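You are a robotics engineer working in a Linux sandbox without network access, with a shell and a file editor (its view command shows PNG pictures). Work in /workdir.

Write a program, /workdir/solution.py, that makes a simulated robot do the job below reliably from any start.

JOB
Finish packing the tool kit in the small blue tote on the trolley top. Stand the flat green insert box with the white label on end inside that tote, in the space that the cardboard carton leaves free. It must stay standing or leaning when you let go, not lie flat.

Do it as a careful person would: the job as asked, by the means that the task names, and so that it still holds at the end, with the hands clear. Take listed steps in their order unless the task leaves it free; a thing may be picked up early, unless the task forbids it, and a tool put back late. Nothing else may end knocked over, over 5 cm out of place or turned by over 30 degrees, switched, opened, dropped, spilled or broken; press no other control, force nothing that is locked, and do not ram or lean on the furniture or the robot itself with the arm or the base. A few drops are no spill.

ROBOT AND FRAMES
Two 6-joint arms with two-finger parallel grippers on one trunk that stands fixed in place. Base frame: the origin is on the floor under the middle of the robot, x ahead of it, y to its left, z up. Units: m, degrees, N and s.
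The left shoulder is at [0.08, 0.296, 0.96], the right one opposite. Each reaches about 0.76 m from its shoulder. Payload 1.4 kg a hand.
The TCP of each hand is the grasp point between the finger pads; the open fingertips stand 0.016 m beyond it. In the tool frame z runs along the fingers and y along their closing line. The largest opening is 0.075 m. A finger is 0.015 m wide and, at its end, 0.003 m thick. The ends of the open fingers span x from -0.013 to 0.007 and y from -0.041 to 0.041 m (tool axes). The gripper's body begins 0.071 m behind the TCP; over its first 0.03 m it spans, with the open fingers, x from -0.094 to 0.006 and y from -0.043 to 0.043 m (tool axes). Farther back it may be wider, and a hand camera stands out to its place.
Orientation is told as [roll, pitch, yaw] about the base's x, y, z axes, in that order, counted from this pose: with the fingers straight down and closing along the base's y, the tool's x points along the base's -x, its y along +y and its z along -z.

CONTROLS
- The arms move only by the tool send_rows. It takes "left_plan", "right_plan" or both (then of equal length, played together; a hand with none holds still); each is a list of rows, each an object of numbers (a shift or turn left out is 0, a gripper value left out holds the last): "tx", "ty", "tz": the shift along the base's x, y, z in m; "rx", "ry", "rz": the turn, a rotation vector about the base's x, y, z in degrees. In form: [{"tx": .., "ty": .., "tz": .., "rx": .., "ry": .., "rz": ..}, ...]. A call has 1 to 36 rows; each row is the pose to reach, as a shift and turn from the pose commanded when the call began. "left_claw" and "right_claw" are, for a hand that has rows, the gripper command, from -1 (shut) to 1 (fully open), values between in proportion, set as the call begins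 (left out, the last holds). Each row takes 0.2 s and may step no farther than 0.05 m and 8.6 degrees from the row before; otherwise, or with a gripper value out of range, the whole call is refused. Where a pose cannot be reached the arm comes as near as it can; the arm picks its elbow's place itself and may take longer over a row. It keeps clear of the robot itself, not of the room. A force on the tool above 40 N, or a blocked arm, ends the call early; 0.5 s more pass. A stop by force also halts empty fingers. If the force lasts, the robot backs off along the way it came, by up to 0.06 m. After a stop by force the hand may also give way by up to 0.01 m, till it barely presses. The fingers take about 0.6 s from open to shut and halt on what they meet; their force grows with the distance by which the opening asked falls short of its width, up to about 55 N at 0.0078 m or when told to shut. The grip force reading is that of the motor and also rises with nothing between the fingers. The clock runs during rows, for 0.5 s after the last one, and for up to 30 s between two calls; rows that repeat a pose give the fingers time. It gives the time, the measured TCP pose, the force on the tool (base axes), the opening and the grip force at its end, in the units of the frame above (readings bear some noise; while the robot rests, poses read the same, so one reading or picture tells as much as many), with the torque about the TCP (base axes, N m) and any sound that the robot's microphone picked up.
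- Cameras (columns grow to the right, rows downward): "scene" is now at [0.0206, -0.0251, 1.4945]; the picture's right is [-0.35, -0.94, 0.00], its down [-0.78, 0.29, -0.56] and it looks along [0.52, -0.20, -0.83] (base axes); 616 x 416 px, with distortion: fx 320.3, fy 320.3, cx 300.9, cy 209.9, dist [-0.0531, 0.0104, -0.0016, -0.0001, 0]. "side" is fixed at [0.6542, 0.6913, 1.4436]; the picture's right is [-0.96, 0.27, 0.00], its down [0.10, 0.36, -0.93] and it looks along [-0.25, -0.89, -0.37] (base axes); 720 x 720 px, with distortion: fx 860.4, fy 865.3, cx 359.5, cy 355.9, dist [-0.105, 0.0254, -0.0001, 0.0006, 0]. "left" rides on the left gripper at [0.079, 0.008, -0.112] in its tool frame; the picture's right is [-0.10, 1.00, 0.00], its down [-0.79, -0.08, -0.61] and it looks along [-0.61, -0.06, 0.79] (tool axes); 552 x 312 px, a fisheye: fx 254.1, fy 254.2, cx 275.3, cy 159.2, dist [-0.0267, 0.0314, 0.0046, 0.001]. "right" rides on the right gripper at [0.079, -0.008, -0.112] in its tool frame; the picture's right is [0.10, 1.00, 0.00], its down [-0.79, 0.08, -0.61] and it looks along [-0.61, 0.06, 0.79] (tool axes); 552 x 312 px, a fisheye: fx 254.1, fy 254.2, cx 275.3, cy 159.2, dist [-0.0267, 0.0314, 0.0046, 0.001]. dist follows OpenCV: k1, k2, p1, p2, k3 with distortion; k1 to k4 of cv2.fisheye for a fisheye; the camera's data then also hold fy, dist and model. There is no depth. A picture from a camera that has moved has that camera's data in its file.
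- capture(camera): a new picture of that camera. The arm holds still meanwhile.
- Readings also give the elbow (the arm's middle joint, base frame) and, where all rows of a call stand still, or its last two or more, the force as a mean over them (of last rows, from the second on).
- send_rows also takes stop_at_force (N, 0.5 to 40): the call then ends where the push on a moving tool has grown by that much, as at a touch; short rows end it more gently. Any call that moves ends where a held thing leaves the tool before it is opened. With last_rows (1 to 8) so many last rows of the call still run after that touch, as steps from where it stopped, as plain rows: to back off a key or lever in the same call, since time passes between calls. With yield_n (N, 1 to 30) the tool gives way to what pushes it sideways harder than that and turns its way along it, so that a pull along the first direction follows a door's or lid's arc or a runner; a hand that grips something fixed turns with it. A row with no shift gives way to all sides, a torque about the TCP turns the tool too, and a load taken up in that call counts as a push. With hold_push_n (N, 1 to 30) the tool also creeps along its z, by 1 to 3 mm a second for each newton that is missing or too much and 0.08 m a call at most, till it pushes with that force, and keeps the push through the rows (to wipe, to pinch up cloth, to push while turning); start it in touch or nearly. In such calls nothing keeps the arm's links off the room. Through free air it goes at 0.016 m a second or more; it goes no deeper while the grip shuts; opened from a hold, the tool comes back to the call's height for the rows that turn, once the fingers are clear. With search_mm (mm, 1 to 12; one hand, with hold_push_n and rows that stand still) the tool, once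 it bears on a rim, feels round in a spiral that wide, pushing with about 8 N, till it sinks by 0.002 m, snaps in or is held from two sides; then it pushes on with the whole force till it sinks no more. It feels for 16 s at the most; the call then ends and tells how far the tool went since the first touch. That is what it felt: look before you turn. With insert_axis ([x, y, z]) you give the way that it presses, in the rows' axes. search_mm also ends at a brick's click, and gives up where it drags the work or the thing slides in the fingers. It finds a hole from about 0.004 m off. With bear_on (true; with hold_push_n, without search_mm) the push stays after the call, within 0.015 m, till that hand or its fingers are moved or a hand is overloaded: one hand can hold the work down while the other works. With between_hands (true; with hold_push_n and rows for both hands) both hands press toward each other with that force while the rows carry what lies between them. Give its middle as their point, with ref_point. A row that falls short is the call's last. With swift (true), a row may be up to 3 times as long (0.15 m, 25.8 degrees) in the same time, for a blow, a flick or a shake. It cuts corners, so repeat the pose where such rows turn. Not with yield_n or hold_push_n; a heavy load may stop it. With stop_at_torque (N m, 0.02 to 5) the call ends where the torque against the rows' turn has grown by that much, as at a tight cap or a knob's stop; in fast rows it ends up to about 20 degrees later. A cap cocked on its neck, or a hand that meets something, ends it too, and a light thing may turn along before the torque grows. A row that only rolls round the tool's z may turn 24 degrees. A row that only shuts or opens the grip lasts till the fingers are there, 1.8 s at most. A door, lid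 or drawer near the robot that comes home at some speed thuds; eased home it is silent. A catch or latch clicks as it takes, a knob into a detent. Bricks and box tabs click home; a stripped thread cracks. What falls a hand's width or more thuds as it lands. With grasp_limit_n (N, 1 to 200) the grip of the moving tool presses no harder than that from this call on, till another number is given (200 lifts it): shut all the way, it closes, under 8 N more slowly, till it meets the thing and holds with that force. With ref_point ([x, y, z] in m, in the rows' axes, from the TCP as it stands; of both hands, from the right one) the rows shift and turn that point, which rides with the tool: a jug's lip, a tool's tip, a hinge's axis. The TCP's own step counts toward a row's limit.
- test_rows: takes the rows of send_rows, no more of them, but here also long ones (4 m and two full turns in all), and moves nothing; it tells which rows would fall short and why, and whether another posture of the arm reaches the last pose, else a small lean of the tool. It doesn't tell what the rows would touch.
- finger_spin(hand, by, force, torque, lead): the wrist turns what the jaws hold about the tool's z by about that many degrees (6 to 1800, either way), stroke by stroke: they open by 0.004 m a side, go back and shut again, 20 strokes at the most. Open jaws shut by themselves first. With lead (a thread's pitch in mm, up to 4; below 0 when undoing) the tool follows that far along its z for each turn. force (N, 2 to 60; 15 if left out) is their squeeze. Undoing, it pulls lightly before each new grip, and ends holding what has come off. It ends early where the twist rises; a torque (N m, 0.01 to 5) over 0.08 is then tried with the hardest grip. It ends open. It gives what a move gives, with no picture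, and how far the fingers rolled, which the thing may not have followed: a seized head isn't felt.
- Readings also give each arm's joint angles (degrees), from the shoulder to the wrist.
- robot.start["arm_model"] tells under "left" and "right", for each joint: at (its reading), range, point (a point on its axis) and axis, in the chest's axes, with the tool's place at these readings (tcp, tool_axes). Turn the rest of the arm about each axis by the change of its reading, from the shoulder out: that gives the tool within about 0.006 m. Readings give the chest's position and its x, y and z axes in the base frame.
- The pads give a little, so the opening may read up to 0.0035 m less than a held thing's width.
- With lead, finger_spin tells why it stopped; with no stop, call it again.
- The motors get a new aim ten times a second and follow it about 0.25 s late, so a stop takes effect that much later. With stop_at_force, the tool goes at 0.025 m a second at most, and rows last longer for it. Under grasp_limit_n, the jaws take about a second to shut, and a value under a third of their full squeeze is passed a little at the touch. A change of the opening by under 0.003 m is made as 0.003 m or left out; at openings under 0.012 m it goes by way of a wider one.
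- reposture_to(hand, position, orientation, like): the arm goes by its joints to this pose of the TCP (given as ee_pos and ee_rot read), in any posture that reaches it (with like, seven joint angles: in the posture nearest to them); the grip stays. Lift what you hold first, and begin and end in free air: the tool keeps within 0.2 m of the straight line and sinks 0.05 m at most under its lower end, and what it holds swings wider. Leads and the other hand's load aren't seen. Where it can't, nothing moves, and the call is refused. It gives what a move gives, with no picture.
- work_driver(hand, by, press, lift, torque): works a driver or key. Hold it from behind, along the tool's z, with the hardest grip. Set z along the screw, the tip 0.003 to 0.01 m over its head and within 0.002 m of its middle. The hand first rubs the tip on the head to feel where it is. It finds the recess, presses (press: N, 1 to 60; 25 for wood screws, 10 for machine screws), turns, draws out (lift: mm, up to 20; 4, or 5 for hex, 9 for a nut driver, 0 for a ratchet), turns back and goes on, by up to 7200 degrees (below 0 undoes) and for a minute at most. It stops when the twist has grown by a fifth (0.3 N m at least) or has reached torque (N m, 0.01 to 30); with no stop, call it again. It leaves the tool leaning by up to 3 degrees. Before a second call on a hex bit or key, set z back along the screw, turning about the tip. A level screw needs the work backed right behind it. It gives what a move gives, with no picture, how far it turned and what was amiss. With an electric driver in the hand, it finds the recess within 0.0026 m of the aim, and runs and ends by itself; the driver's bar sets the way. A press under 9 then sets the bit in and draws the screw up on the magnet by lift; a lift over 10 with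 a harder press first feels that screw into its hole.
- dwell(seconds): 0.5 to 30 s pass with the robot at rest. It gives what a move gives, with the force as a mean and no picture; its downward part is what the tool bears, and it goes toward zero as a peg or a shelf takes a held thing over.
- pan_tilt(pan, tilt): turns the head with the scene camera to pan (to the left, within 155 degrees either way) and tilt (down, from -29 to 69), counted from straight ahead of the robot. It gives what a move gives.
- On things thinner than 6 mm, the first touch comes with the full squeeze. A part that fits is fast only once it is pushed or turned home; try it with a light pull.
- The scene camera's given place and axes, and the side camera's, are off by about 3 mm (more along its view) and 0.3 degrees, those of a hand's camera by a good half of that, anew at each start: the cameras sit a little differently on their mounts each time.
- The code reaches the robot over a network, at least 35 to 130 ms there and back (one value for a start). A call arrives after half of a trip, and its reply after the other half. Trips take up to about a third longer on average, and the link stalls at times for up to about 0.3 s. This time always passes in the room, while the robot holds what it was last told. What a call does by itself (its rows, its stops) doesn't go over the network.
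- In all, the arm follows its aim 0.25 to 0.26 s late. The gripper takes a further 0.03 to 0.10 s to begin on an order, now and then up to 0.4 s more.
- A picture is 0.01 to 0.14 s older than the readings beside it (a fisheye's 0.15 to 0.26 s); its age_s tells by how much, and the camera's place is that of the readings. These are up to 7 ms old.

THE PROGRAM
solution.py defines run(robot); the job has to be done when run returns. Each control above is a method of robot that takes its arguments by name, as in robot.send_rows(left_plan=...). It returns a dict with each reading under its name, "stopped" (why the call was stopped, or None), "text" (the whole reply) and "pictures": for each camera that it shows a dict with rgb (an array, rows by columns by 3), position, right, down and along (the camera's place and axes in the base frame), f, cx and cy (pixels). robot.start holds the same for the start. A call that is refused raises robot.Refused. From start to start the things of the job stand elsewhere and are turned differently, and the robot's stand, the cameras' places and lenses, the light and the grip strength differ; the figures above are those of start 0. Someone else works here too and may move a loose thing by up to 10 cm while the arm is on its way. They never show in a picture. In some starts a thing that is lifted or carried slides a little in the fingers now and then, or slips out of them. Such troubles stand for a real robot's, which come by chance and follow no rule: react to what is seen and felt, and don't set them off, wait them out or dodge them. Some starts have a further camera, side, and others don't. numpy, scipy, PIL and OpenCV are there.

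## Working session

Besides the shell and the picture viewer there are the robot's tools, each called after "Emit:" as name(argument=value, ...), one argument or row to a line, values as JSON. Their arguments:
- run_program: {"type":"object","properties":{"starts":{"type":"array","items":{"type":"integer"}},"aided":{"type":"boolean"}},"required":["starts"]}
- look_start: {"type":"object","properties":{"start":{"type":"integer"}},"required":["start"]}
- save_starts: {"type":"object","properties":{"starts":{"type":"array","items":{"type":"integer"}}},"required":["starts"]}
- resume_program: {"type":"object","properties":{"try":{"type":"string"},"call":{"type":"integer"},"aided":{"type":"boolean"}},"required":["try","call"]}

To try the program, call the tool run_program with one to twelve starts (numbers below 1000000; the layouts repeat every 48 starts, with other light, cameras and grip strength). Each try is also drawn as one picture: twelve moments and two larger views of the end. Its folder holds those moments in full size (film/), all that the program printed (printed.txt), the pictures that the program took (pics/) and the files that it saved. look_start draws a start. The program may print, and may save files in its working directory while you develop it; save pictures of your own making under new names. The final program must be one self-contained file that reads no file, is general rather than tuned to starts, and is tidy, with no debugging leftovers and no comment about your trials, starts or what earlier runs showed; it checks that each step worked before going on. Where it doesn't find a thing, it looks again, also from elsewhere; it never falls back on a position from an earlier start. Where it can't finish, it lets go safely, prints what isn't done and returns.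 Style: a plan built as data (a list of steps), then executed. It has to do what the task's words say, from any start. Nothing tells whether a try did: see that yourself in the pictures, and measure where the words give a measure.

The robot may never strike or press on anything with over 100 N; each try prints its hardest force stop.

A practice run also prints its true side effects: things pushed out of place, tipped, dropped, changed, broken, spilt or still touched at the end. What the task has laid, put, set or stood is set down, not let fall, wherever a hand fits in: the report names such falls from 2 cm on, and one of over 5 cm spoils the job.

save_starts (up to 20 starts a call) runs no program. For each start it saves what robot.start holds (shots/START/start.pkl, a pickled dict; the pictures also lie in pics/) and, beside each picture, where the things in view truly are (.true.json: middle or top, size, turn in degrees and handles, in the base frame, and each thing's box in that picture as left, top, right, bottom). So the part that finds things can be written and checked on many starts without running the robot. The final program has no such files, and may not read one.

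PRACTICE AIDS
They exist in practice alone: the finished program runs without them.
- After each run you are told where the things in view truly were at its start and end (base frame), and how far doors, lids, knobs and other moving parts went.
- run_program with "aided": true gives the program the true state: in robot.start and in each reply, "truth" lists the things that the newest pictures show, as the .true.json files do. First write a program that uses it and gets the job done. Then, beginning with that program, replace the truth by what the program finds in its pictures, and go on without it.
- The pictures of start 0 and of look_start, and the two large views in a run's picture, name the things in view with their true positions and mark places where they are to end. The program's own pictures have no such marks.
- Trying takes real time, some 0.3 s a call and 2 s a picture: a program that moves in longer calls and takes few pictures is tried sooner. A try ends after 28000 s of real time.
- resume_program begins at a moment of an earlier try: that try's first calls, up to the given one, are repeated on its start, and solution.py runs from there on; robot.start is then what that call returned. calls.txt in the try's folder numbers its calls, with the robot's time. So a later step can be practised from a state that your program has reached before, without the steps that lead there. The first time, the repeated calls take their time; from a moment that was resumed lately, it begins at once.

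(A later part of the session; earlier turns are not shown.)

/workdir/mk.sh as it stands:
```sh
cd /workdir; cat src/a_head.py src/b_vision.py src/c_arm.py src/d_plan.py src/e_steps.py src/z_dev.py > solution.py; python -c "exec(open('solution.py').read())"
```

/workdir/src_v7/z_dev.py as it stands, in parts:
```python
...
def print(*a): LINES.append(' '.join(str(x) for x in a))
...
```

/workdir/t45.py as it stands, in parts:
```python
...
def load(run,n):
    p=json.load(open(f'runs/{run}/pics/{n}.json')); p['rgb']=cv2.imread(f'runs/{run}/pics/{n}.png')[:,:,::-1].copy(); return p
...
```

View /workdir/m9630.png

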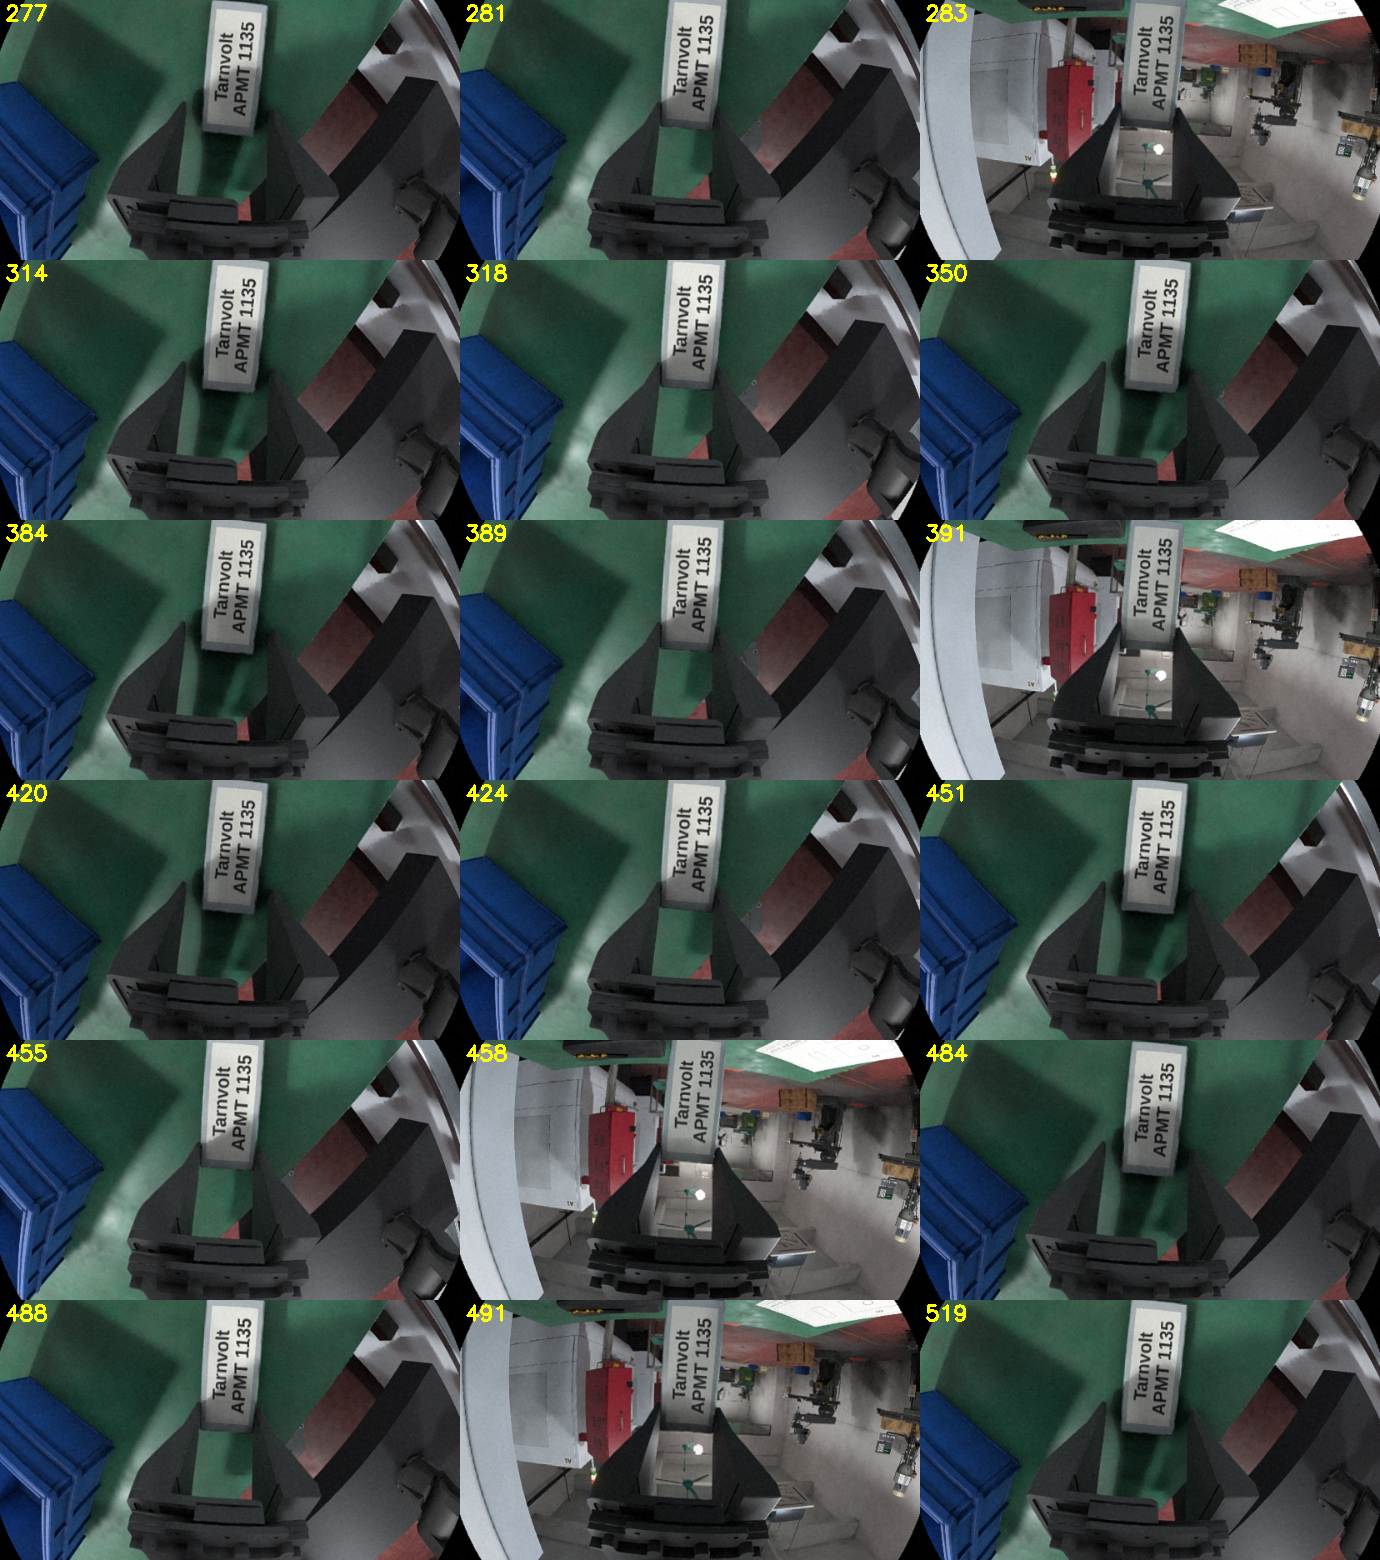

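```bash
cd /workdir && sh mk.sh && wc -l solution.py
```

```text
1362 solution.py
```

Emit:
run_program(
  starts=[9630],
  aided=true,
)

```text
start 9630: the program ran to its end; ended at 150 s after 117 calls; force stops 0; side effects: none; picture: runs/038_start9630/film.png
truly, at the start (base frame, m): carbide insert box middle [0.56, -0.245, 0.906], turned 180.0 degrees; small parts tote middle [0.5, -0.031, 0.95], turned -90.0 degrees; circlips carton middle [0.5, -0.086, 0.925], turned -90.0 degrees; twist drill middle [0.806, -0.185, 0.94], turned -104.0 degrees; gauge case middle [0.8, -0.15, 0.917], turned -90.0 degrees
truly, at the end (base frame, m): carbide insert box middle [0.544, 0.009, 0.952], turned 0.0 degrees; small parts tote middle [0.5, -0.031, 0.95], turned -90.0 degrees; circlips carton middle [0.5, -0.086, 0.925], turned -90.0 degrees
carry !close_in_on_it:_ carry SLIP !carry_the_box_to carry stand !bring_the_finger stand The job is done
```

```bash
cd /workdir && cut -c1-260 runs/038_start9630/notes.txt
```

```text
1 move the arm out of the view: t 3.2 [0.2779, -0.3227, 1.1844] [0.3, -48.6, -6.3] F [-0.4, -0.3, 0.8] w 0.0751 0.0 q [ -6.1 -28.2  85.2  74.4  89.9   0.1]
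      [3 scene] ('box', [0.56, -0.245, 0.906], 180.0, 0, [0.9, 0.913]) ('tote', [0.5, -0.031], -90.0)
   3 MOVE carry True [ 0.5604 -0.2421] 0.374 [-0.0055  0.      0.0119] [ 0.342   0.     -0.9397] [ 0.42  -0.245]
3 find the box and a move for it: t 3.2 [0.2779, -0.3227, 1.1844] [0.3, -48.6, -6.3] F [-0.4, -0.3, 0.8] w 0.0751 0.0 q [ -6.1 -28.2  85.2  74.4  89.9   0.1]
4 go over the box: t 10.2 [0.5313, -0.2437, 0.9671] [0.1, -18.9, 0.7] F [-8.2, -0.7, -2.5] w 0.0622 0.0 q [ 6.9 40.5 52.4 68.4 91.9  5.9]
      [5 right] ('box', [0.606, -0.254, 0.906], -179.0, 0, [0.9, 0.913]) ('tote', [0.5, -0.031], -90.0)
   5 sight 1.0 [ 0.0037 -0.0036 -0.0111  0.0286  5.8982 -0.7518]
5 find it with the hand's camera: t 10.2 [0.5313, -0.2437, 0.9671] [0.1, -18.9, 0.7] F [-8.2, -0.7, -2.5] w 0.0622 0.0 q [ 6.9 40.5 52.4 68.4 91.9  5.9]
      [9 right] ('box', [0.632, -0.258, 0.906], -179.0, 0, [0.9, 0.913]) ('tote', [0.5, -0.031], -90.0)
   9 miss 0.243 [-0.017   0.0002 -0.0051] [ 0.0128 -0.005   0.0089  1.0026  7.6621 -1.8281]
Trouble: could not close in on it: the box is not where it was
   11  False False
12 back off: t 15.2 [0.5366, -0.2473, 0.9643] [0.0, -12.9, -0.7] F [2.7, 0.7, -0.2] w 0.0622 0.1 q [ 6.2 54.8 26.5 85.9 91.6  6.7]
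13 move the arm out of the view: t 19.0 [0.2755, -0.322, 1.1943] [0.8, -49.0, -6.7] F [1.7, 2.4, 4.2] w 0.0622 0.0 q [ -6.1 -27.3  82.   76.3  89.7   0.4]
   15 MOVE carry True [ 0.6319 -0.2549] 1.302 [-0.0103  0.      0.0113] [ 0.6428  0.     -0.766 ] [ 0.42  -0.245]
15 find the box and a move for it: t 19.0 [0.2755, -0.322, 1.1943] [0.8, -49.0, -6.7] F [1.7, 2.4, 4.2] w 0.0622 0.0 q [ -6.1 -27.3  82.   76.3  89.7   0.4]
16 go over the box: t 25.7 [0.6036, -0.255, 0.9705] [-0.3, -40.2, 1.9] F [-9.4, -1.6, -2.5] w 0.0622 0.0 q [ 5.3 35.2 67.1 37.6 92.4  2.6]
   17 sight 1.0 [ 0.0057 -0.0033 -0.0151  0.1508  3.8406 -0.4383]
17 find it with the hand's camera: t 25.7 [0.6036, -0.255, 0.9705] [-0.3, -40.2, 1.9] F [-9.4, -1.6, -2.5] w 0.0622 0.0 q [ 5.3 35.2 67.1 37.6 92.4  2.6]
   19 miss 0.811 [-0.0085  0.0036  0.0164] [ 0.0082 -0.007  -0.0115  0.3506  3.6594 -0.7671]
19 close in on it: t 27.6 [0.6231, -0.2586, 0.9238] [0.0, -36.6, 1.0] F [-5.8, 1.1, -0.6] w 0.0622 0.0 q [ 4.6 44.3 60.8 38.3 92.1  2.9]
   25 miss 0.801 [0.0011 0.0003 0.0001] [ 0.0098 -0.0069 -0.0109  0.5542  3.7224 -0.7243]
25 bring the fingers round it: t 31.9 [0.6332, -0.2618, 0.9074] [0.8, -36.9, 0.0] F [-7.0, 0.9, 0.3] w 0.0622 0.0 q [ 4.  47.1 59.9 36.1 91.6  3.2]
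26 grasp the box: t 35.1 [0.6315, -0.2634, 0.9073] [0.5, -36.6, 0.1] F [4.7, 0.5, 3.0] w 0.0392 17.3 q [ 3.9 47.  59.9 36.5 91.8  3.1]
28 lift it: t 37.2 [0.6281, -0.2635, 0.9226] [0.5, -35.4, 0.2] F [-6.9, -1.0, -3.8] w 0.0392 17.0 q [ 3.9 47.3 55.3 42.  91.7  3.1]
   28 low way 1
   STOP 29 stopped in row 7 (right hand): the held thing left the tool; the commanded pose is now the measured one
Trouble: could not carry the box to a free place: the box is not in the fingers
      [30 scene] ('box', [0.571, -0.256, 0.906], -158.0, 0, [0.9, 0.913]) ('tote', [0.5, -0.031], -90.0)
   31  False False
32 open the fingers: t 42.2 [0.543, -0.2556, 0.9286] [2.1, -39.0, 32.0] F [-0.3, 0.0, 0.4] w 0.0536 0.0 q [  0.3  26.6  88.4  31.4  68.7 -26. ]
33 back off: t 43.6 [0.5311, -0.2627, 0.9675] [2.5, -38.2, 31.5] F [3.5, -0.4, -0.9] w 0.0536 0.1 q [ -0.6  23.5  83.5  40.5  68.6 -26.7]
34 move the arm out of the view: t 47.1 [0.2782, -0.3218, 1.1901] [-0.6, -48.8, -4.8] F [-1.5, -1.1, -6.3] w 0.0536 0.0 q [ -5.6 -27.4  83.3  75.3  90.   -0.6]
   36 MOVE carry True [ 0.5704 -0.2523] 22.742 [-0.008   0.      0.0119] [ 0.5    0.    -0.866] [ 0.42  -0.245]
36 find the box and a move for it: t 47.1 [0.2782, -0.3218, 1.1901] [-0.6, -48.8, -4.8] F [-1.5, -1.1, -6.3] w 0.0536 0.0 q [ -5.6 -27.4  83.3  75.3  90.   -0.6]
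37 go over the box: t 53.9 [0.5431, -0.2655, 0.9708] [-0.3, -29.8, 21.9] F [-5.4, -0.5, -1.4] w 0.0614 0.1 q [  2.4  30.6  69.8  51.1  80.8 -17. ]
   38 sight 1.0 [ 0.0044 -0.001  -0.0123  0.0104  3.7918 -1.124 ]
38 find it with the hand's camera: t 53.9 [0.5431, -0.2655, 0.9708] [-0.3, -29.8, 21.9] F [-5.4, -0.5, -1.4] w 0.0614 0.1 q [  2.4  30.6  69.8  51.1  80.8 -17. ]
   40 miss 0.94 [-0.0106  0.0017  0.0159] [ 0.0063 -0.002  -0.009   0.2472  3.995  -1.3911]
40 close in on it: t 55.8 [0.5606, -0.2596, 0.9263] [1.4, -26.6, 21.2] F [-11.3, -0.5, -1.5] w 0.0614 0.1 q [  2.9  39.   65.5  50.4  80.6 -16.5]
   42 miss 0.922 [-0.0005 -0.0001  0.0001] [ 0.0071 -0.0015 -0.0079  0.3979  4.0553 -1.3172]
42 bring the fingers round it: t 56.9 [0.5705, -0.2571, 0.9111] [2.1, -26.3, 20.6] F [-3.7, -0.6, -0.6] w 0.0614 0.1 q [  3.   42.4  63.2  49.7  80.3 -16. ]
43 grasp the box: t 60.3 [0.5724, -0.2564, 0.9109] [2.0, -26.7, 20.7] F [2.5, 0.3, 1.4] w 0.0392 15.8 q [  3.   42.7  62.8  49.5  80.2 -16. ]
44 lift it: t 61.5 [0.5706, -0.2553, 0.9242] [2.3, -26.0, 20.7] F [-7.0, -0.2, -3.3] w 0.0392 15.4 q [  3.2  42.9  59.2  53.5  80.2 -15.9]
   44 low way 1
45 carry the box to a free place: t 64.2 [0.422, -0.2535, 0.9287] [0.3, -29.7, 74.3] F [6.4, -0.1, -0.2] w 0.0392 16.2 q [  0.6  15.7  98.5  57.   61.5 -71.5]
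47 set it down: t 66.3 [0.4151, -0.2523, 0.9172] [0.1, -30.3, 75.0] F [3.6, -1.3, 4.4] w 0.0392 16.4 q [  0.5  14.7 102.6  53.9  60.9 -72.2]
48 let go: t 67.9 [0.4176, -0.253, 0.9155] [-0.9, -30.5, 75.8] F [1.6, -0.1, 2.1] w 0.0622 0.1 q [  0.4  14.7 103.2  52.7  60.9 -72.7]
49 back off: t 69.2 [0.4112, -0.2678, 0.953] [0.5, -30.0, 75.0] F [-0.3, 1.4, -2.8] w 0.0622 0.1 q [ -1.9  13.4  95.9  63.8  60.7 -75.3]
50 move the arm out of the view: t 73.3 [0.2802, -0.322, 1.1876] [-0.9, -48.6, -4.9] F [-0.9, -1.0, -6.3] w 0.0622 0.0 q [ -5.1 -27.4  84.   74.8  90.7  -0.2]
      [52 scene] ('box', [0.415, -0.251, 0.906], -105.0, 0, [0.9, 0.913]) ('tote', [0.5, -0.031], -90.0)
   52 MOVE stand True [ 0.4143 -0.2489] -103.544 [ 0.0362 -0.      0.0126] [-0.3256  0.     -0.9455] False
52 find the box and a move for it: t 73.3 [0.2802, -0.322, 1.1876] [-0.9, -48.6, -4.9] F [-0.9, -1.0, -6.3] w 0.0622 0.0 q [ -5.1 -27.4  84.   74.8  90.7  -0.2]
53 go over the box: t 80.8 [0.408, -0.2678, 0.9714] [0.2, 18.6, -103.0] F [0.7, -0.7, 1.9] w 0.0622 0.1 q [-10.4  13.   97.2  68.7  71.4  92.8]
   54 sight 1.0 [-0.0013 -0.0003 -0.0081  1.6144  1.2694 -1.9533]
54 find it with the hand's camera: t 80.8 [0.408, -0.2678, 0.9714] [0.2, 18.6, -103.0] F [0.7, -0.7, 1.9] w 0.0622 0.1 q [-10.4  13.   97.2  68.7  71.4  92.8]
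   56 miss 0.982 [-0.0074 -0.0036  0.0179] [ 0.0015 -0.0007 -0.007   2.0003  1.205  -2.0064]
56 close in on it: t 82.5 [0.4053, -0.2774, 0.9293] [-2.0, 20.2, -106.7] F [-1.5, 0.1, 1.7] w 0.0622 0.1 q [-12.9  15.2 104.8  60.7  69.7  93.3]
   63 miss 0.984 [-0.0013 -0.001   0.0057] [ 0.002  -0.001  -0.0076  2.0037  1.2574 -1.699 ]
   67 miss 0.985 [-0.0003 -0.001   0.0057] [ 0.0019 -0.0006 -0.0078  1.7867  1.5028 -1.5283]
   71 miss 0.985 [ 0.0007 -0.0005  0.0054] [ 0.0021 -0.0007 -0.0073  1.8199  1.4701 -1.5893]
Trouble: could not bring the fingers round it: the fingers do not get to the box
   73  False False
74 back off: t 94.0 [0.4129, -0.2738, 0.9499] [-2.9, 18.3, -105.1] F [-3.9, 1.1, -2.3] w 0.0622 0.2 q [-11.2  16.9  97.1  67.7  71.5  93.1]
75 move the arm out of the view: t 99.0 [0.2781, -0.3236, 1.1861] [1.1, -48.5, -6.2] F [-1.4, -0.4, -5.0] w 0.0622 0.0 q [ -7.7 -27.7  84.4  74.9  87.8  -1. ]
   77 MOVE stand True [ 0.4138 -0.2487] -105.056 [ 0.0362 -0.      0.0126] [-0.3256  0.     -0.9455] False
77 find the box and a move for it: t 99.0 [0.2781, -0.3236, 1.1861] [1.1, -48.5, -6.2] F [-1.4, -0.4, -5.0] w 0.0622 0.0 q [ -7.7 -27.7  84.4  74.9  87.8  -1. ]
78 go over the box: t 106.5 [0.4063, -0.2664, 0.9714] [0.7, 18.5, -104.1] F [-0.8, 0.1, 1.6] w 0.0622 0.0 q [-10.2  11.7  98.8  67.5  71.6  94.4]
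   79 sight 1.0 [-0.0013 -0.0002 -0.0085  1.5583  1.2514 -0.5962]
79 find it with the hand's camera: t 106.5 [0.4063, -0.2664, 0.9714] [0.7, 18.5, -104.1] F [-0.8, 0.1, 1.6] w 0.0622 0.0 q [-10.2  11.7  98.8  67.5  71.6  94.4]
   81 miss 0.985 [-0.0085 -0.0015  0.018 ] [ 0.0019 -0.0009 -0.0068  1.9234  1.4858 -0.3258]
81 close in on it: t 108.2 [0.4077, -0.2767, 0.9296] [-2.0, 19.8, -106.8] F [0.1, 1.3, 1.7] w 0.0622 0.1 q [-12.5  15.6 104.1  60.8  70.1  93.9]
   87 miss 0.988 [-0.0008 -0.0014  0.0049] [ 0.0025 -0.0007 -0.007   1.712   1.3803 -0.1086]
   91 miss 0.987 [-0.0004 -0.0012  0.0044] [ 0.0025 -0.0004 -0.007   1.3348  1.6134 -0.1878]
   95 miss 0.984 [-0.0002 -0.001   0.0042] [ 0.0024 -0.0005 -0.0068  1.4156  1.4939 -0.0688]
95 bring the fingers round it: t 117.5 [0.4064, -0.2841, 0.9159] [-2.4, 19.7, -105.9] F [-4.2, -0.7, 3.2] w 0.0622 0.1 q [-13.7  17.4 105.   59.3  70.2  91.5]
96 grasp the box: t 120.6 [0.4025, -0.2838, 0.9153] [-3.2, 19.0, -106.0] F [-2.0, -0.7, 5.0] w 0.0403 17.2 q [-13.6  17.3 105.   60.3  70.9  91.4]
98 lift it: t 122.8 [0.4027, -0.2868, 0.9333] [-3.4, 18.0, -106.1] F [0.1, -0.9, -3.1] w 0.04 16.6 q [-13.6  16.5 101.4  64.9  71.9  91.5]
      [99 right] ('box', [0.411, -0.254, 0.923], -107.0, 1, [0.916, 0.93]) ('tote', [0.5, -0.031], -90.0)
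   99 held 0.981 [ 0.0019  0.001  -0.0014 -0.1947  1.284   2.7112] [0.0369 0.0005 0.0157] 0.986
99 check the grip: t 122.8 [0.4027, -0.2868, 0.9333] [-3.4, 18.0, -106.1] F [0.1, -0.9, -3.1] w 0.04 16.6 q [-13.6  16.5 101.4  64.9  71.9  91.5]
   99 stand 270.0 0.009 [ 0.04  -0.036] 73.0
100 tip it upright over the tote: t 129.9 [0.5085, 0.01, 1.1197] [-5.2, -60.6, 7.1] F [-4.9, -6.3, -5.2] w 0.04 16.3 q [ 43.7  31.5  49.2  46.6 126.2  21.3]
      [101 right] ('box', [0.504, 0.018, 1.09], -5.0, 82, [1.041, 1.139]) ('tote', [0.5, -0.031], -90.0)
   101 held 0.978 [-0.0012 -0.0002  0.0004  0.2079  0.2157  0.0605] [0.0359 0.0007 0.0166] 0.986
101 check the grip again: t 129.9 [0.5085, 0.01, 1.1197] [-5.2, -60.6, 7.1] F [-4.9, -6.3, -5.2] w 0.04 16.3 q [ 43.7  31.5  49.2  46.6 126.2  21.3]
   102 check tote 0.588 [ 0.0007  0.0006 -0.     -0.0007  0.0005  0.1446]
102 check the tote: t 129.9 [0.5085, 0.01, 1.1197] [-5.2, -60.6, 7.1] F [-4.9, -6.3, -5.2] w 0.04 16.3 q [ 43.7  31.5  49.2  46.6 126.2  21.3]
   102 stand 270.0 0.01 [ 0.04  -0.036] 73.0
      [104 right] ('box', [0.511, 0.025, 1.037], -2.0, 81, [0.988, 1.085]) ('tote', [0.5, -0.031], -90.0)
   104 held 0.997 [-0.0001 -0.0002  0.0005  0.1685  0.1722 -0.0493] [0.0359 0.0007 0.0172] 0.986
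   104 tote 0.857 [ 0.0056 -0.0142 -0.008  -1.0341  2.093  -1.3299]
104 dip its foot into the tote: t 132.0 [0.5166, 0.0152, 1.0672] [-6.0, -59.9, 6.5] F [3.3, 3.3, 2.5] w 0.04 15.9 q [ 43.6  31.2  61.5  36.  127.1  22.3]
   104 stand 270.0 0.01 [ 0.04  -0.036] 73.0
      [108 right] ('box', [0.53, 0.01, 1.003], -3.0, 78, [0.955, 1.051]) ('tote', [0.5, -0.031], -90.0)
   108 held 0.987 [-0.0002  0.     -0.0005  0.0259 -0.2425  0.0582] [0.0356 0.0007 0.0166] 0.986
   108 tote 0.868 [0.0021 0.0016 0.0023 0.1917 0.7204 0.1711]
108 lower it further: t 135.4 [0.5373, 0.0012, 1.0334] [-5.3, -56.5, 4.6] F [1.9, 3.1, 0.8] w 0.04 15.8 q [ 40.3  34.5  61.7  35.2 124.   22.8]
   108 stand 270.0 0.01 [ 0.04  -0.036] 73.0
   110 foot miss [ 0.0008  0.0008  0.0011  0.3755 -0.07   -0.1353]
   110 down [ 0.0408 -0.0367  0.0061] 73.062
      [111 right] ('box', [0.541, 0.008, 0.954], -2.0, 74, [0.906, 1.002]) ('tote', [0.5, -0.031], -90.0)
111 set its foot on the floor: t 138.3 [0.5497, -0.0002, 0.9846] [-4.5, -52.8, 4.0] F [-3.1, -2.6, 0.5] w 0.04 16.1 q [ 38.6  38.8  63.5  32.3 121.1  23.6]
112 let it lean on the wall: t 140.0 [0.55, -0.0004, 0.9847] [-4.3, -52.8, 3.9] F [-0.5, 0.1, 1.3] w 0.054 0.0 q [ 38.5  38.8  63.6  32.3 120.8  23.6]
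113 draw the fingers back: t 141.5 [0.5272, 0.0019, 0.9974] [-3.8, -52.8, 3.7] F [5.0, 4.3, 1.0] w 0.054 0.0 q [ 40.3  34.4  67.6  33.2 121.7  25. ]
114 rise out of the tote: t 144.7 [0.507, 0.0083, 1.1205] [-4.9, -60.3, 6.3] F [1.7, 1.1, 1.8] w 0.054 0.1 q [ 43.7  31.7  48.3  47.8 126.4  21.9]
115 move the arm out of the view: t 148.8 [0.2771, -0.3219, 1.1906] [-0.4, -49.2, -6.0] F [0.0, 2.5, -1.3] w 0.054 0.1 q [ -5.  -27.9  83.7  75.1  91.1   0.6]
      [117 scene] ('box', [0.544, 0.009, 0.952], 0.0, 71, [0.905, 1.0]) ('tote', [0.5, -0.031], -90.0)
117 find the box and a move for it: t 148.8 [0.2771, -0.3219, 1.1906] [-0.4, -49.2, -6.0] F [0.0, 2.5, -1.3] w 0.054 0.1 q [ -5.  -27.9  83.7  75.1  91.1   0.6]
The job is done: the insert box stands on end in the tote.
```

```bash
cd /workdir && cat lg.py; python - <<'P'
import pickle, numpy as np
start,LOG=pickle.load(open('runs/038_start9630/log.pkl','rb'))
prev=None
for i,(n,kw,o) in enumerate(LOG,1):
    if 54<=i<=72 or 80<=i<=98:
        if n=='send_rows':
            r=kw['right_plan'][-1]
            print(i,len(kw['right_plan']),[round(r[k]*1000,1) for k in ('tx','ty','tz')],[round(r[k],1) for k in ('rx','ry','rz')],o['right_ee_pos'],o['right_ee_rot'],o['right_ft_force'],o['right_ft_torque'])
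        else: print(i,n,[ (t['centre'],t['yaw']) for t in o.get('truth',[]) if 'insert' in t['name']])
P
```

```text
exec(''.join(open('/workdir/src/'+f).read() for f in ('a_head.py','b_vision.py','c_arm.py','d_plan.py')))
import pickle,dev,time,sys
np.set_printoptions(precision=4,suppress=True,linewidth=200)
class Log:
    def __init__(s,run): s.start,s.L=pickle.load(open(f'/workdir/runs/{run}/log.pkl','rb'))
    def pic(s,n):
        nm,kw,o=s.L[n-1]; return o['pictures'][kw['camera']]
    def hand(s,n):
        class R: start=s.start
        h=Hand(R)
        for nm,kw,o in s.L[:n]:
            if 'right_ee_pos' in o: h.reading=o
        return h
    def true(s,n,name='carbide insert box'):
        for t in s.L[n-1][2].get('truth',[]):
            if t['name']==name: return t
    def caps(s,cam): return [i+1 for i,(nm,kw,o) in enumerate(s.L) if nm=='capture' and kw['camera']==cam]
def wire(corners,pose):
    V=place(pose,corners); return [(V[a],V[b]) for a,b in [(0,1),(1,2),(2,3),(3,0),(4,5),(5,6),(6,7),(7,4),(0,4),(1,5),(2,6),(3,7)]]
def tiltof(g): return np.degrees(np.arctan2(-g[0,2],-g[2,2]))
def tile(ims,cols,out):
    h=max(i.shape[0] for i in ims); w=max(i.shape[1] for i in ims); rows=(len(ims)+cols-1)//cols
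    M=np.zeros((rows*h,cols*w,3),np.uint8)
    for k,i in enumerate(ims): M[k//cols*h:k//cols*h+i.shape[0],k%cols*w:k%cols*w+i.shape[1]]=i
    cv2.imwrite(out,M)
def heading(pose): return np.degrees(np.arctan2(pose[1, 0], pose[0, 0]))
54 capture [([0.415, -0.251, 0.906], -105.0)]
55 3 [-2.3, -9.2, -40.7] [2.0, 1.4, -2.4] [0.4053, -0.2774, 0.9293] [-2.0, 20.2, -106.7] [-1.5, 0.1, 1.7] [-0.07, 0.08, 0.0]
56 capture [([0.415, -0.251, 0.906], -105.0)]
57 2 [1.1, -7.5, -18.3] [0.4, -0.3, 0.5] [0.4068, -0.2833, 0.9166] [-2.1, 21.0, -106.3] [1.9, -1.1, 3.4] [-0.07, 0.14, -0.01]
58 1 [-0.4, -1.6, -5.6] [-0.4, -0.2, 0.0] [0.4068, -0.2836, 0.9162] [-2.1, 22.1, -106.8] [1.0, -1.9, 6.3] [0.0, 0.25, 0.01]
59 1 [-0.4, -1.3, -5.2] [-1.5, 0.1, 0.5] [0.4067, -0.2834, 0.9159] [-2.1, 22.0, -106.6] [-2.6, -0.1, 8.6] [-0.03, 0.32, 0.0]
60 1 [0.0, 0.0, 9.2] [-0.0, -0.0, -0.0] [0.4065, -0.2832, 0.9162] [-2.1, 21.9, -106.6] [-3.1, 0.8, 2.0] [0.04, 0.05, -0.01]
61 1 [-0.1, -1.7, -0.0] [-1.3, 0.1, 0.3] [0.4065, -0.283, 0.9161] [-1.8, 20.8, -105.9] [-0.9, -0.3, 3.8] [-0.02, 0.11, 0.05]
62 1 [-0.1, -1.9, 0.1] [-0.2, 0.0, -0.3] [0.4065, -0.2839, 0.9162] [-1.7, 20.8, -106.0] [-1.4, 1.3, 2.1] [0.0, 0.08, -0.03]
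63 capture [([0.415, -0.251, 0.906], -105.0)]
64 1 [0.5, -1.3, -5.8] [-0.1, 0.2, 0.2] [0.4066, -0.2851, 0.9159] [-1.7, 20.7, -106.1] [-2.4, 1.2, 6.0] [-0.04, 0.2, -0.06]
65 1 [0.4, -0.1, -5.5] [-0.0, 0.1, 0.3] [0.4066, -0.2839, 0.9157] [-1.7, 20.7, -105.8] [-3.5, -0.2, 8.6] [-0.03, 0.29, -0.02]
66 1 [-0.0, -0.0, 11.0] [-0.0, -0.0, 0.0] [0.4063, -0.2844, 0.9161] [-1.7, 20.2, -105.7] [-6.8, 1.9, 0.6] [0.08, -0.02, -0.04]
67 capture [([0.415, -0.251, 0.906], -105.0)]
68 1 [0.8, -0.5, -5.7] [0.2, 0.3, 0.1] [0.4065, -0.2858, 0.9161] [-2.1, 20.2, -105.9] [-2.0, 1.9, 6.4] [0.01, 0.24, -0.09]
69 1 [0.6, 0.9, -5.7] [0.1, -0.1, 0.1] [0.4067, -0.2849, 0.9158] [-2.0, 20.4, -105.4] [-3.2, -0.1, 10.1] [-0.03, 0.33, 0.01]
70 1 [0.0, -0.0, 11.5] [-0.0, -0.0, -0.0] [0.4068, -0.2855, 0.9163] [-2.2, 19.9, -105.4] [-4.9, 1.1, 1.6] [0.01, 0.02, -0.04]
71 capture [([0.415, -0.251, 0.906], -105.0)]
72 capture [([0.415, -0.251, 0.906], -105.0)]
80 3 [-1.1, -10.3, -41.0] [2.2, 1.8, -1.3] [0.4077, -0.2767, 0.9296] [-2.0, 19.8, -106.8] [0.1, 1.3, 1.7] [-0.06, 0.09, -0.05]
81 capture [([0.415, -0.251, 0.906], -105.0)]
82 2 [-1.2, -8.2, -18.3] [0.6, -0.1, 0.7] [0.4059, -0.2842, 0.9167] [-2.0, 21.7, -106.4] [-3.1, 2.1, 3.4] [-0.04, 0.22, -0.03]
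83 1 [0.6, -0.7, -5.4] [-1.2, 0.4, 0.3] [0.4059, -0.2831, 0.9162] [-2.0, 21.6, -106.2] [-2.0, -0.3, 6.4] [-0.06, 0.21, 0.06]
84 1 [0.6, -1.8, -4.9] [-1.1, 0.4, 0.1] [0.4059, -0.2834, 0.916] [-2.0, 21.5, -106.1] [-4.5, -0.7, 5.5] [0.04, 0.16, 0.09]
85 1 [0.0, 0.0, 9.2] [0.0, -0.0, 0.0] [0.4058, -0.2832, 0.9164] [-2.0, 21.1, -106.0] [-4.1, 0.8, 1.8] [0.05, 0.03, 0.01]
86 1 [0.7, -1.7, 0.0] [-0.6, 0.2, -0.1] [0.4062, -0.2838, 0.9161] [-2.4, 20.6, -105.9] [-4.3, 0.2, 1.4] [-0.07, 0.04, 0.02]
87 capture [([0.415, -0.251, 0.906], -105.0)]
88 1 [1.0, -0.9, -4.9] [-0.4, -0.4, -0.1] [0.4064, -0.2839, 0.9159] [-2.4, 20.6, -106.0] [-4.7, 0.2, 5.6] [0.01, 0.15, 0.07]
89 1 [0.8, -0.8, -4.7] [-0.4, -0.4, 0.0] [0.4064, -0.284, 0.9157] [-2.4, 20.5, -106.0] [1.1, -1.1, 9.3] [-0.09, 0.28, 0.09]
90 1 [-0.0, 0.0, 9.3] [0.0, 0.0, 0.0] [0.4063, -0.2839, 0.9159] [-2.4, 20.4, -106.1] [-1.7, -0.6, 4.2] [0.02, 0.13, 0.03]
91 capture [([0.415, -0.251, 0.906], -105.0)]
92 1 [0.9, -0.5, -4.4] [-0.6, -0.2, 0.1] [0.4064, -0.2842, 0.9157] [-2.4, 20.2, -106.2] [-0.6, -1.1, 6.7] [-0.01, 0.23, 0.07]
93 1 [0.8, -0.2, -4.2] [-0.4, -0.2, 0.2] [0.4064, -0.2843, 0.9157] [-2.4, 20.1, -106.1] [-2.3, -1.6, 7.5] [0.03, 0.25, 0.04]
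94 1 [-0.0, 0.0, 8.7] [-0.0, 0.0, -0.0] [0.4064, -0.2841, 0.9159] [-2.4, 19.7, -105.9] [-4.2, -0.7, 3.2] [0.09, 0.11, 0.07]
95 capture [([0.415, -0.251, 0.906], -105.0)]
96 4 [0.0, 0.0, 0.0] [0.0, 0.0, 0.0] [0.4025, -0.2838, 0.9153] [-3.2, 19.0, -106.0] [-2.0, -0.7, 5.0] [-0.01, 0.04, 0.0]
97 3 [0.0, 0.0, 21.0] [-0.0, -0.0, -0.0] [0.4076, -0.2906, 0.9215] [-2.1, 16.8, -105.5] [0.2, -0.8, -2.7] [0.04, -0.08, 0.05]
98 2 [-5.1, 6.8, 14.8] [2.4, 0.4, -0.2] [0.4027, -0.2868, 0.9333] [-3.4, 18.0, -106.1] [0.1, -0.9, -3.1] [-0.07, -0.03, -0.06]
```

```bash
cd /workdir && python - <<'P'
import glob,re,numpy as np
rows={}
for f in sorted(glob.glob('runs/0[23]*/notes.txt')):
    L=open(f).read().splitlines(); kind=None; last=None
    st=f.split('/')[1]
    for l in L:
        if ' MOVE ' in l: kind=l.split()[2]
        m=re.match(r'\s+\d+ miss (\S+) \[([^\]]*)\]',l)
        if m: last=[float(x) for x in m.group(2).split()]
        if 'bring the fingers round it' in l and kind=='stand' and last:
            F=re.search(r'F \[([^\]]*)\]',l)
            rows.setdefault(st,[]).append((round(last[2]*1000,1), float(F.group(1).split(',')[2]) if F else None))
for k,v in rows.items(): print(k,v[:6])
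P
```

```text
021_start111 [(0.4, 1.4)]
021_start112 [(0.8, 0.6)]
021_start114 [(0.4, 1.9)]
021_start115 [(-0.0, 0.0)]
021_start144 [(2.6, 1.7)]
021_start145 [(-1.2, 2.1)]
021_start147 [(-0.8, 1.9), (-1.1, 2.4)]
021_start148 [(0.7, 3.5)]
021_start149 [(0.2, 1.6)]
021_start150 [(-1.4, -0.9)]
021_start151 [(0.0, 2.6), (0.2, 1.9)]
021_start153 [(-0.0, 1.2)]
022_start152 [(1.7, 4.4)]
022_start154 [(2.0, 3.4), (2.3, 1.1)]
022_start156 [(1.9, 3.8)]
022_start157 [(-0.4, 2.7)]
022_start158 [(0.4, 0.3)]
022_start159 [(1.3, 4.8)]
022_start160 [(0.3, -2.1)]
022_start162 [(1.9, 1.3)]
022_start163 [(-0.2, 3.7)]
022_start194 [(0.4, 1.8)]
022_start203 [(-0.6, 1.5)]
022_start209 [(0.3, 1.6)]
024_start23 [(1.8, 4.7)]
026_start23 [(1.6, -0.1)]
027_start119 [(1.9, 1.3)]
027_start167 [(-0.5, 2.0)]
027_start199 [(0.6, 5.5)]
027_start200 [(-0.2, 1.2)]
027_start206 [(0.3, 0.3)]
027_start211 [(2.0, 1.5), (0.9, 4.9)]
027_start215 [(1.8, 1.6)]
027_start23 [(1.5, 0.5)]
027_start242 [(0.0, 2.7)]
027_start257 [(1.1, 4.4)]
027_start305 [(-1.0, 1.6)]
027_start71 [(0.6, 4.6)]
028_start107 [(0.1, 2.4)]
028_start113 [(-1.2, 1.6)]
028_start119 [(2.7, 0.1)]
028_start215 [(2.9, 0.6)]
028_start23 [(1.8, 1.7)]
028_start251 [(0.4, 2.9)]
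028_start263 [(0.1, 1.4)]
028_start311 [(1.8, 1.5)]
028_start353 [(-0.4, -1.0), (0.1, 3.5)]
028_start359 [(1.0, 2.2)]
028_start65 [(-0.2, 1.3), (0.5, 1.4)]
028_start71 [(0.0, 0.9)]
029_start107 [(-0.1, 1.5)]
029_start113 [(-0.3, 2.5)]
029_start119 [(1.7, 1.4)]
029_start167 [(-0.3, -0.9), (0.0, 1.6), (-0.8, 1.8), (-0.5, 1.6), (-0.2, 0.7)]
029_start215 [(2.3, 1.7)]
029_start23 [(2.2, 1.3)]
029_start251 [(0.0, 2.2)]
029_start263 [(1.9, -1.2), (0.2, 0.1)]
029_start311 [(0.6, 0.1)]
029_start359 [(0.6, -0.5)]
029_start65 [(-0.0, 0.3)]
029_start71 [(-0.2, 2.9)]
032_start135 [(-1.9, 2.0)]
032_start183 [(2.0, 3.2)]
032_start231 [(0.9, 0.7)]
032_start401 [(-1.2, 1.6)]
032_start407 [(-0.7, 2.0)]
032_start449 [(0.6, 2.5)]
032_start455 [(0.3, 0.0)]
032_start4817 [(0.1, 2.0)]
032_start497 [(0.9, 0.2)]
032_start545 [(-1.4, 1.9)]
032_start593 [(-1.3, 1.2)]
032_start87 [(0.0, 1.8)]
033_start4817 [(-1.9, 1.7)]
034_start167 [(-0.3, 1.3)]
034_start183 [(2.1, 1.6)]
034_start231 [(-0.3, 2.9)]
034_start311 [(1.3, -0.6)]
034_start359 [(1.1, 5.0)]
034_start401 [(-0.2, 0.4)]
034_start407 [(0.1, 0.1)]
034_start455 [(-0.8, 0.9)]
034_start4817 [(1.8, -0.4)]
034_start545 [(-1.3, 2.0)]
034_start593 [(-1.3, 2.2)]
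034_start71 [(1.3, -0.4)]
038_start9630 [(5.4, None), (4.2, 3.2)]
```

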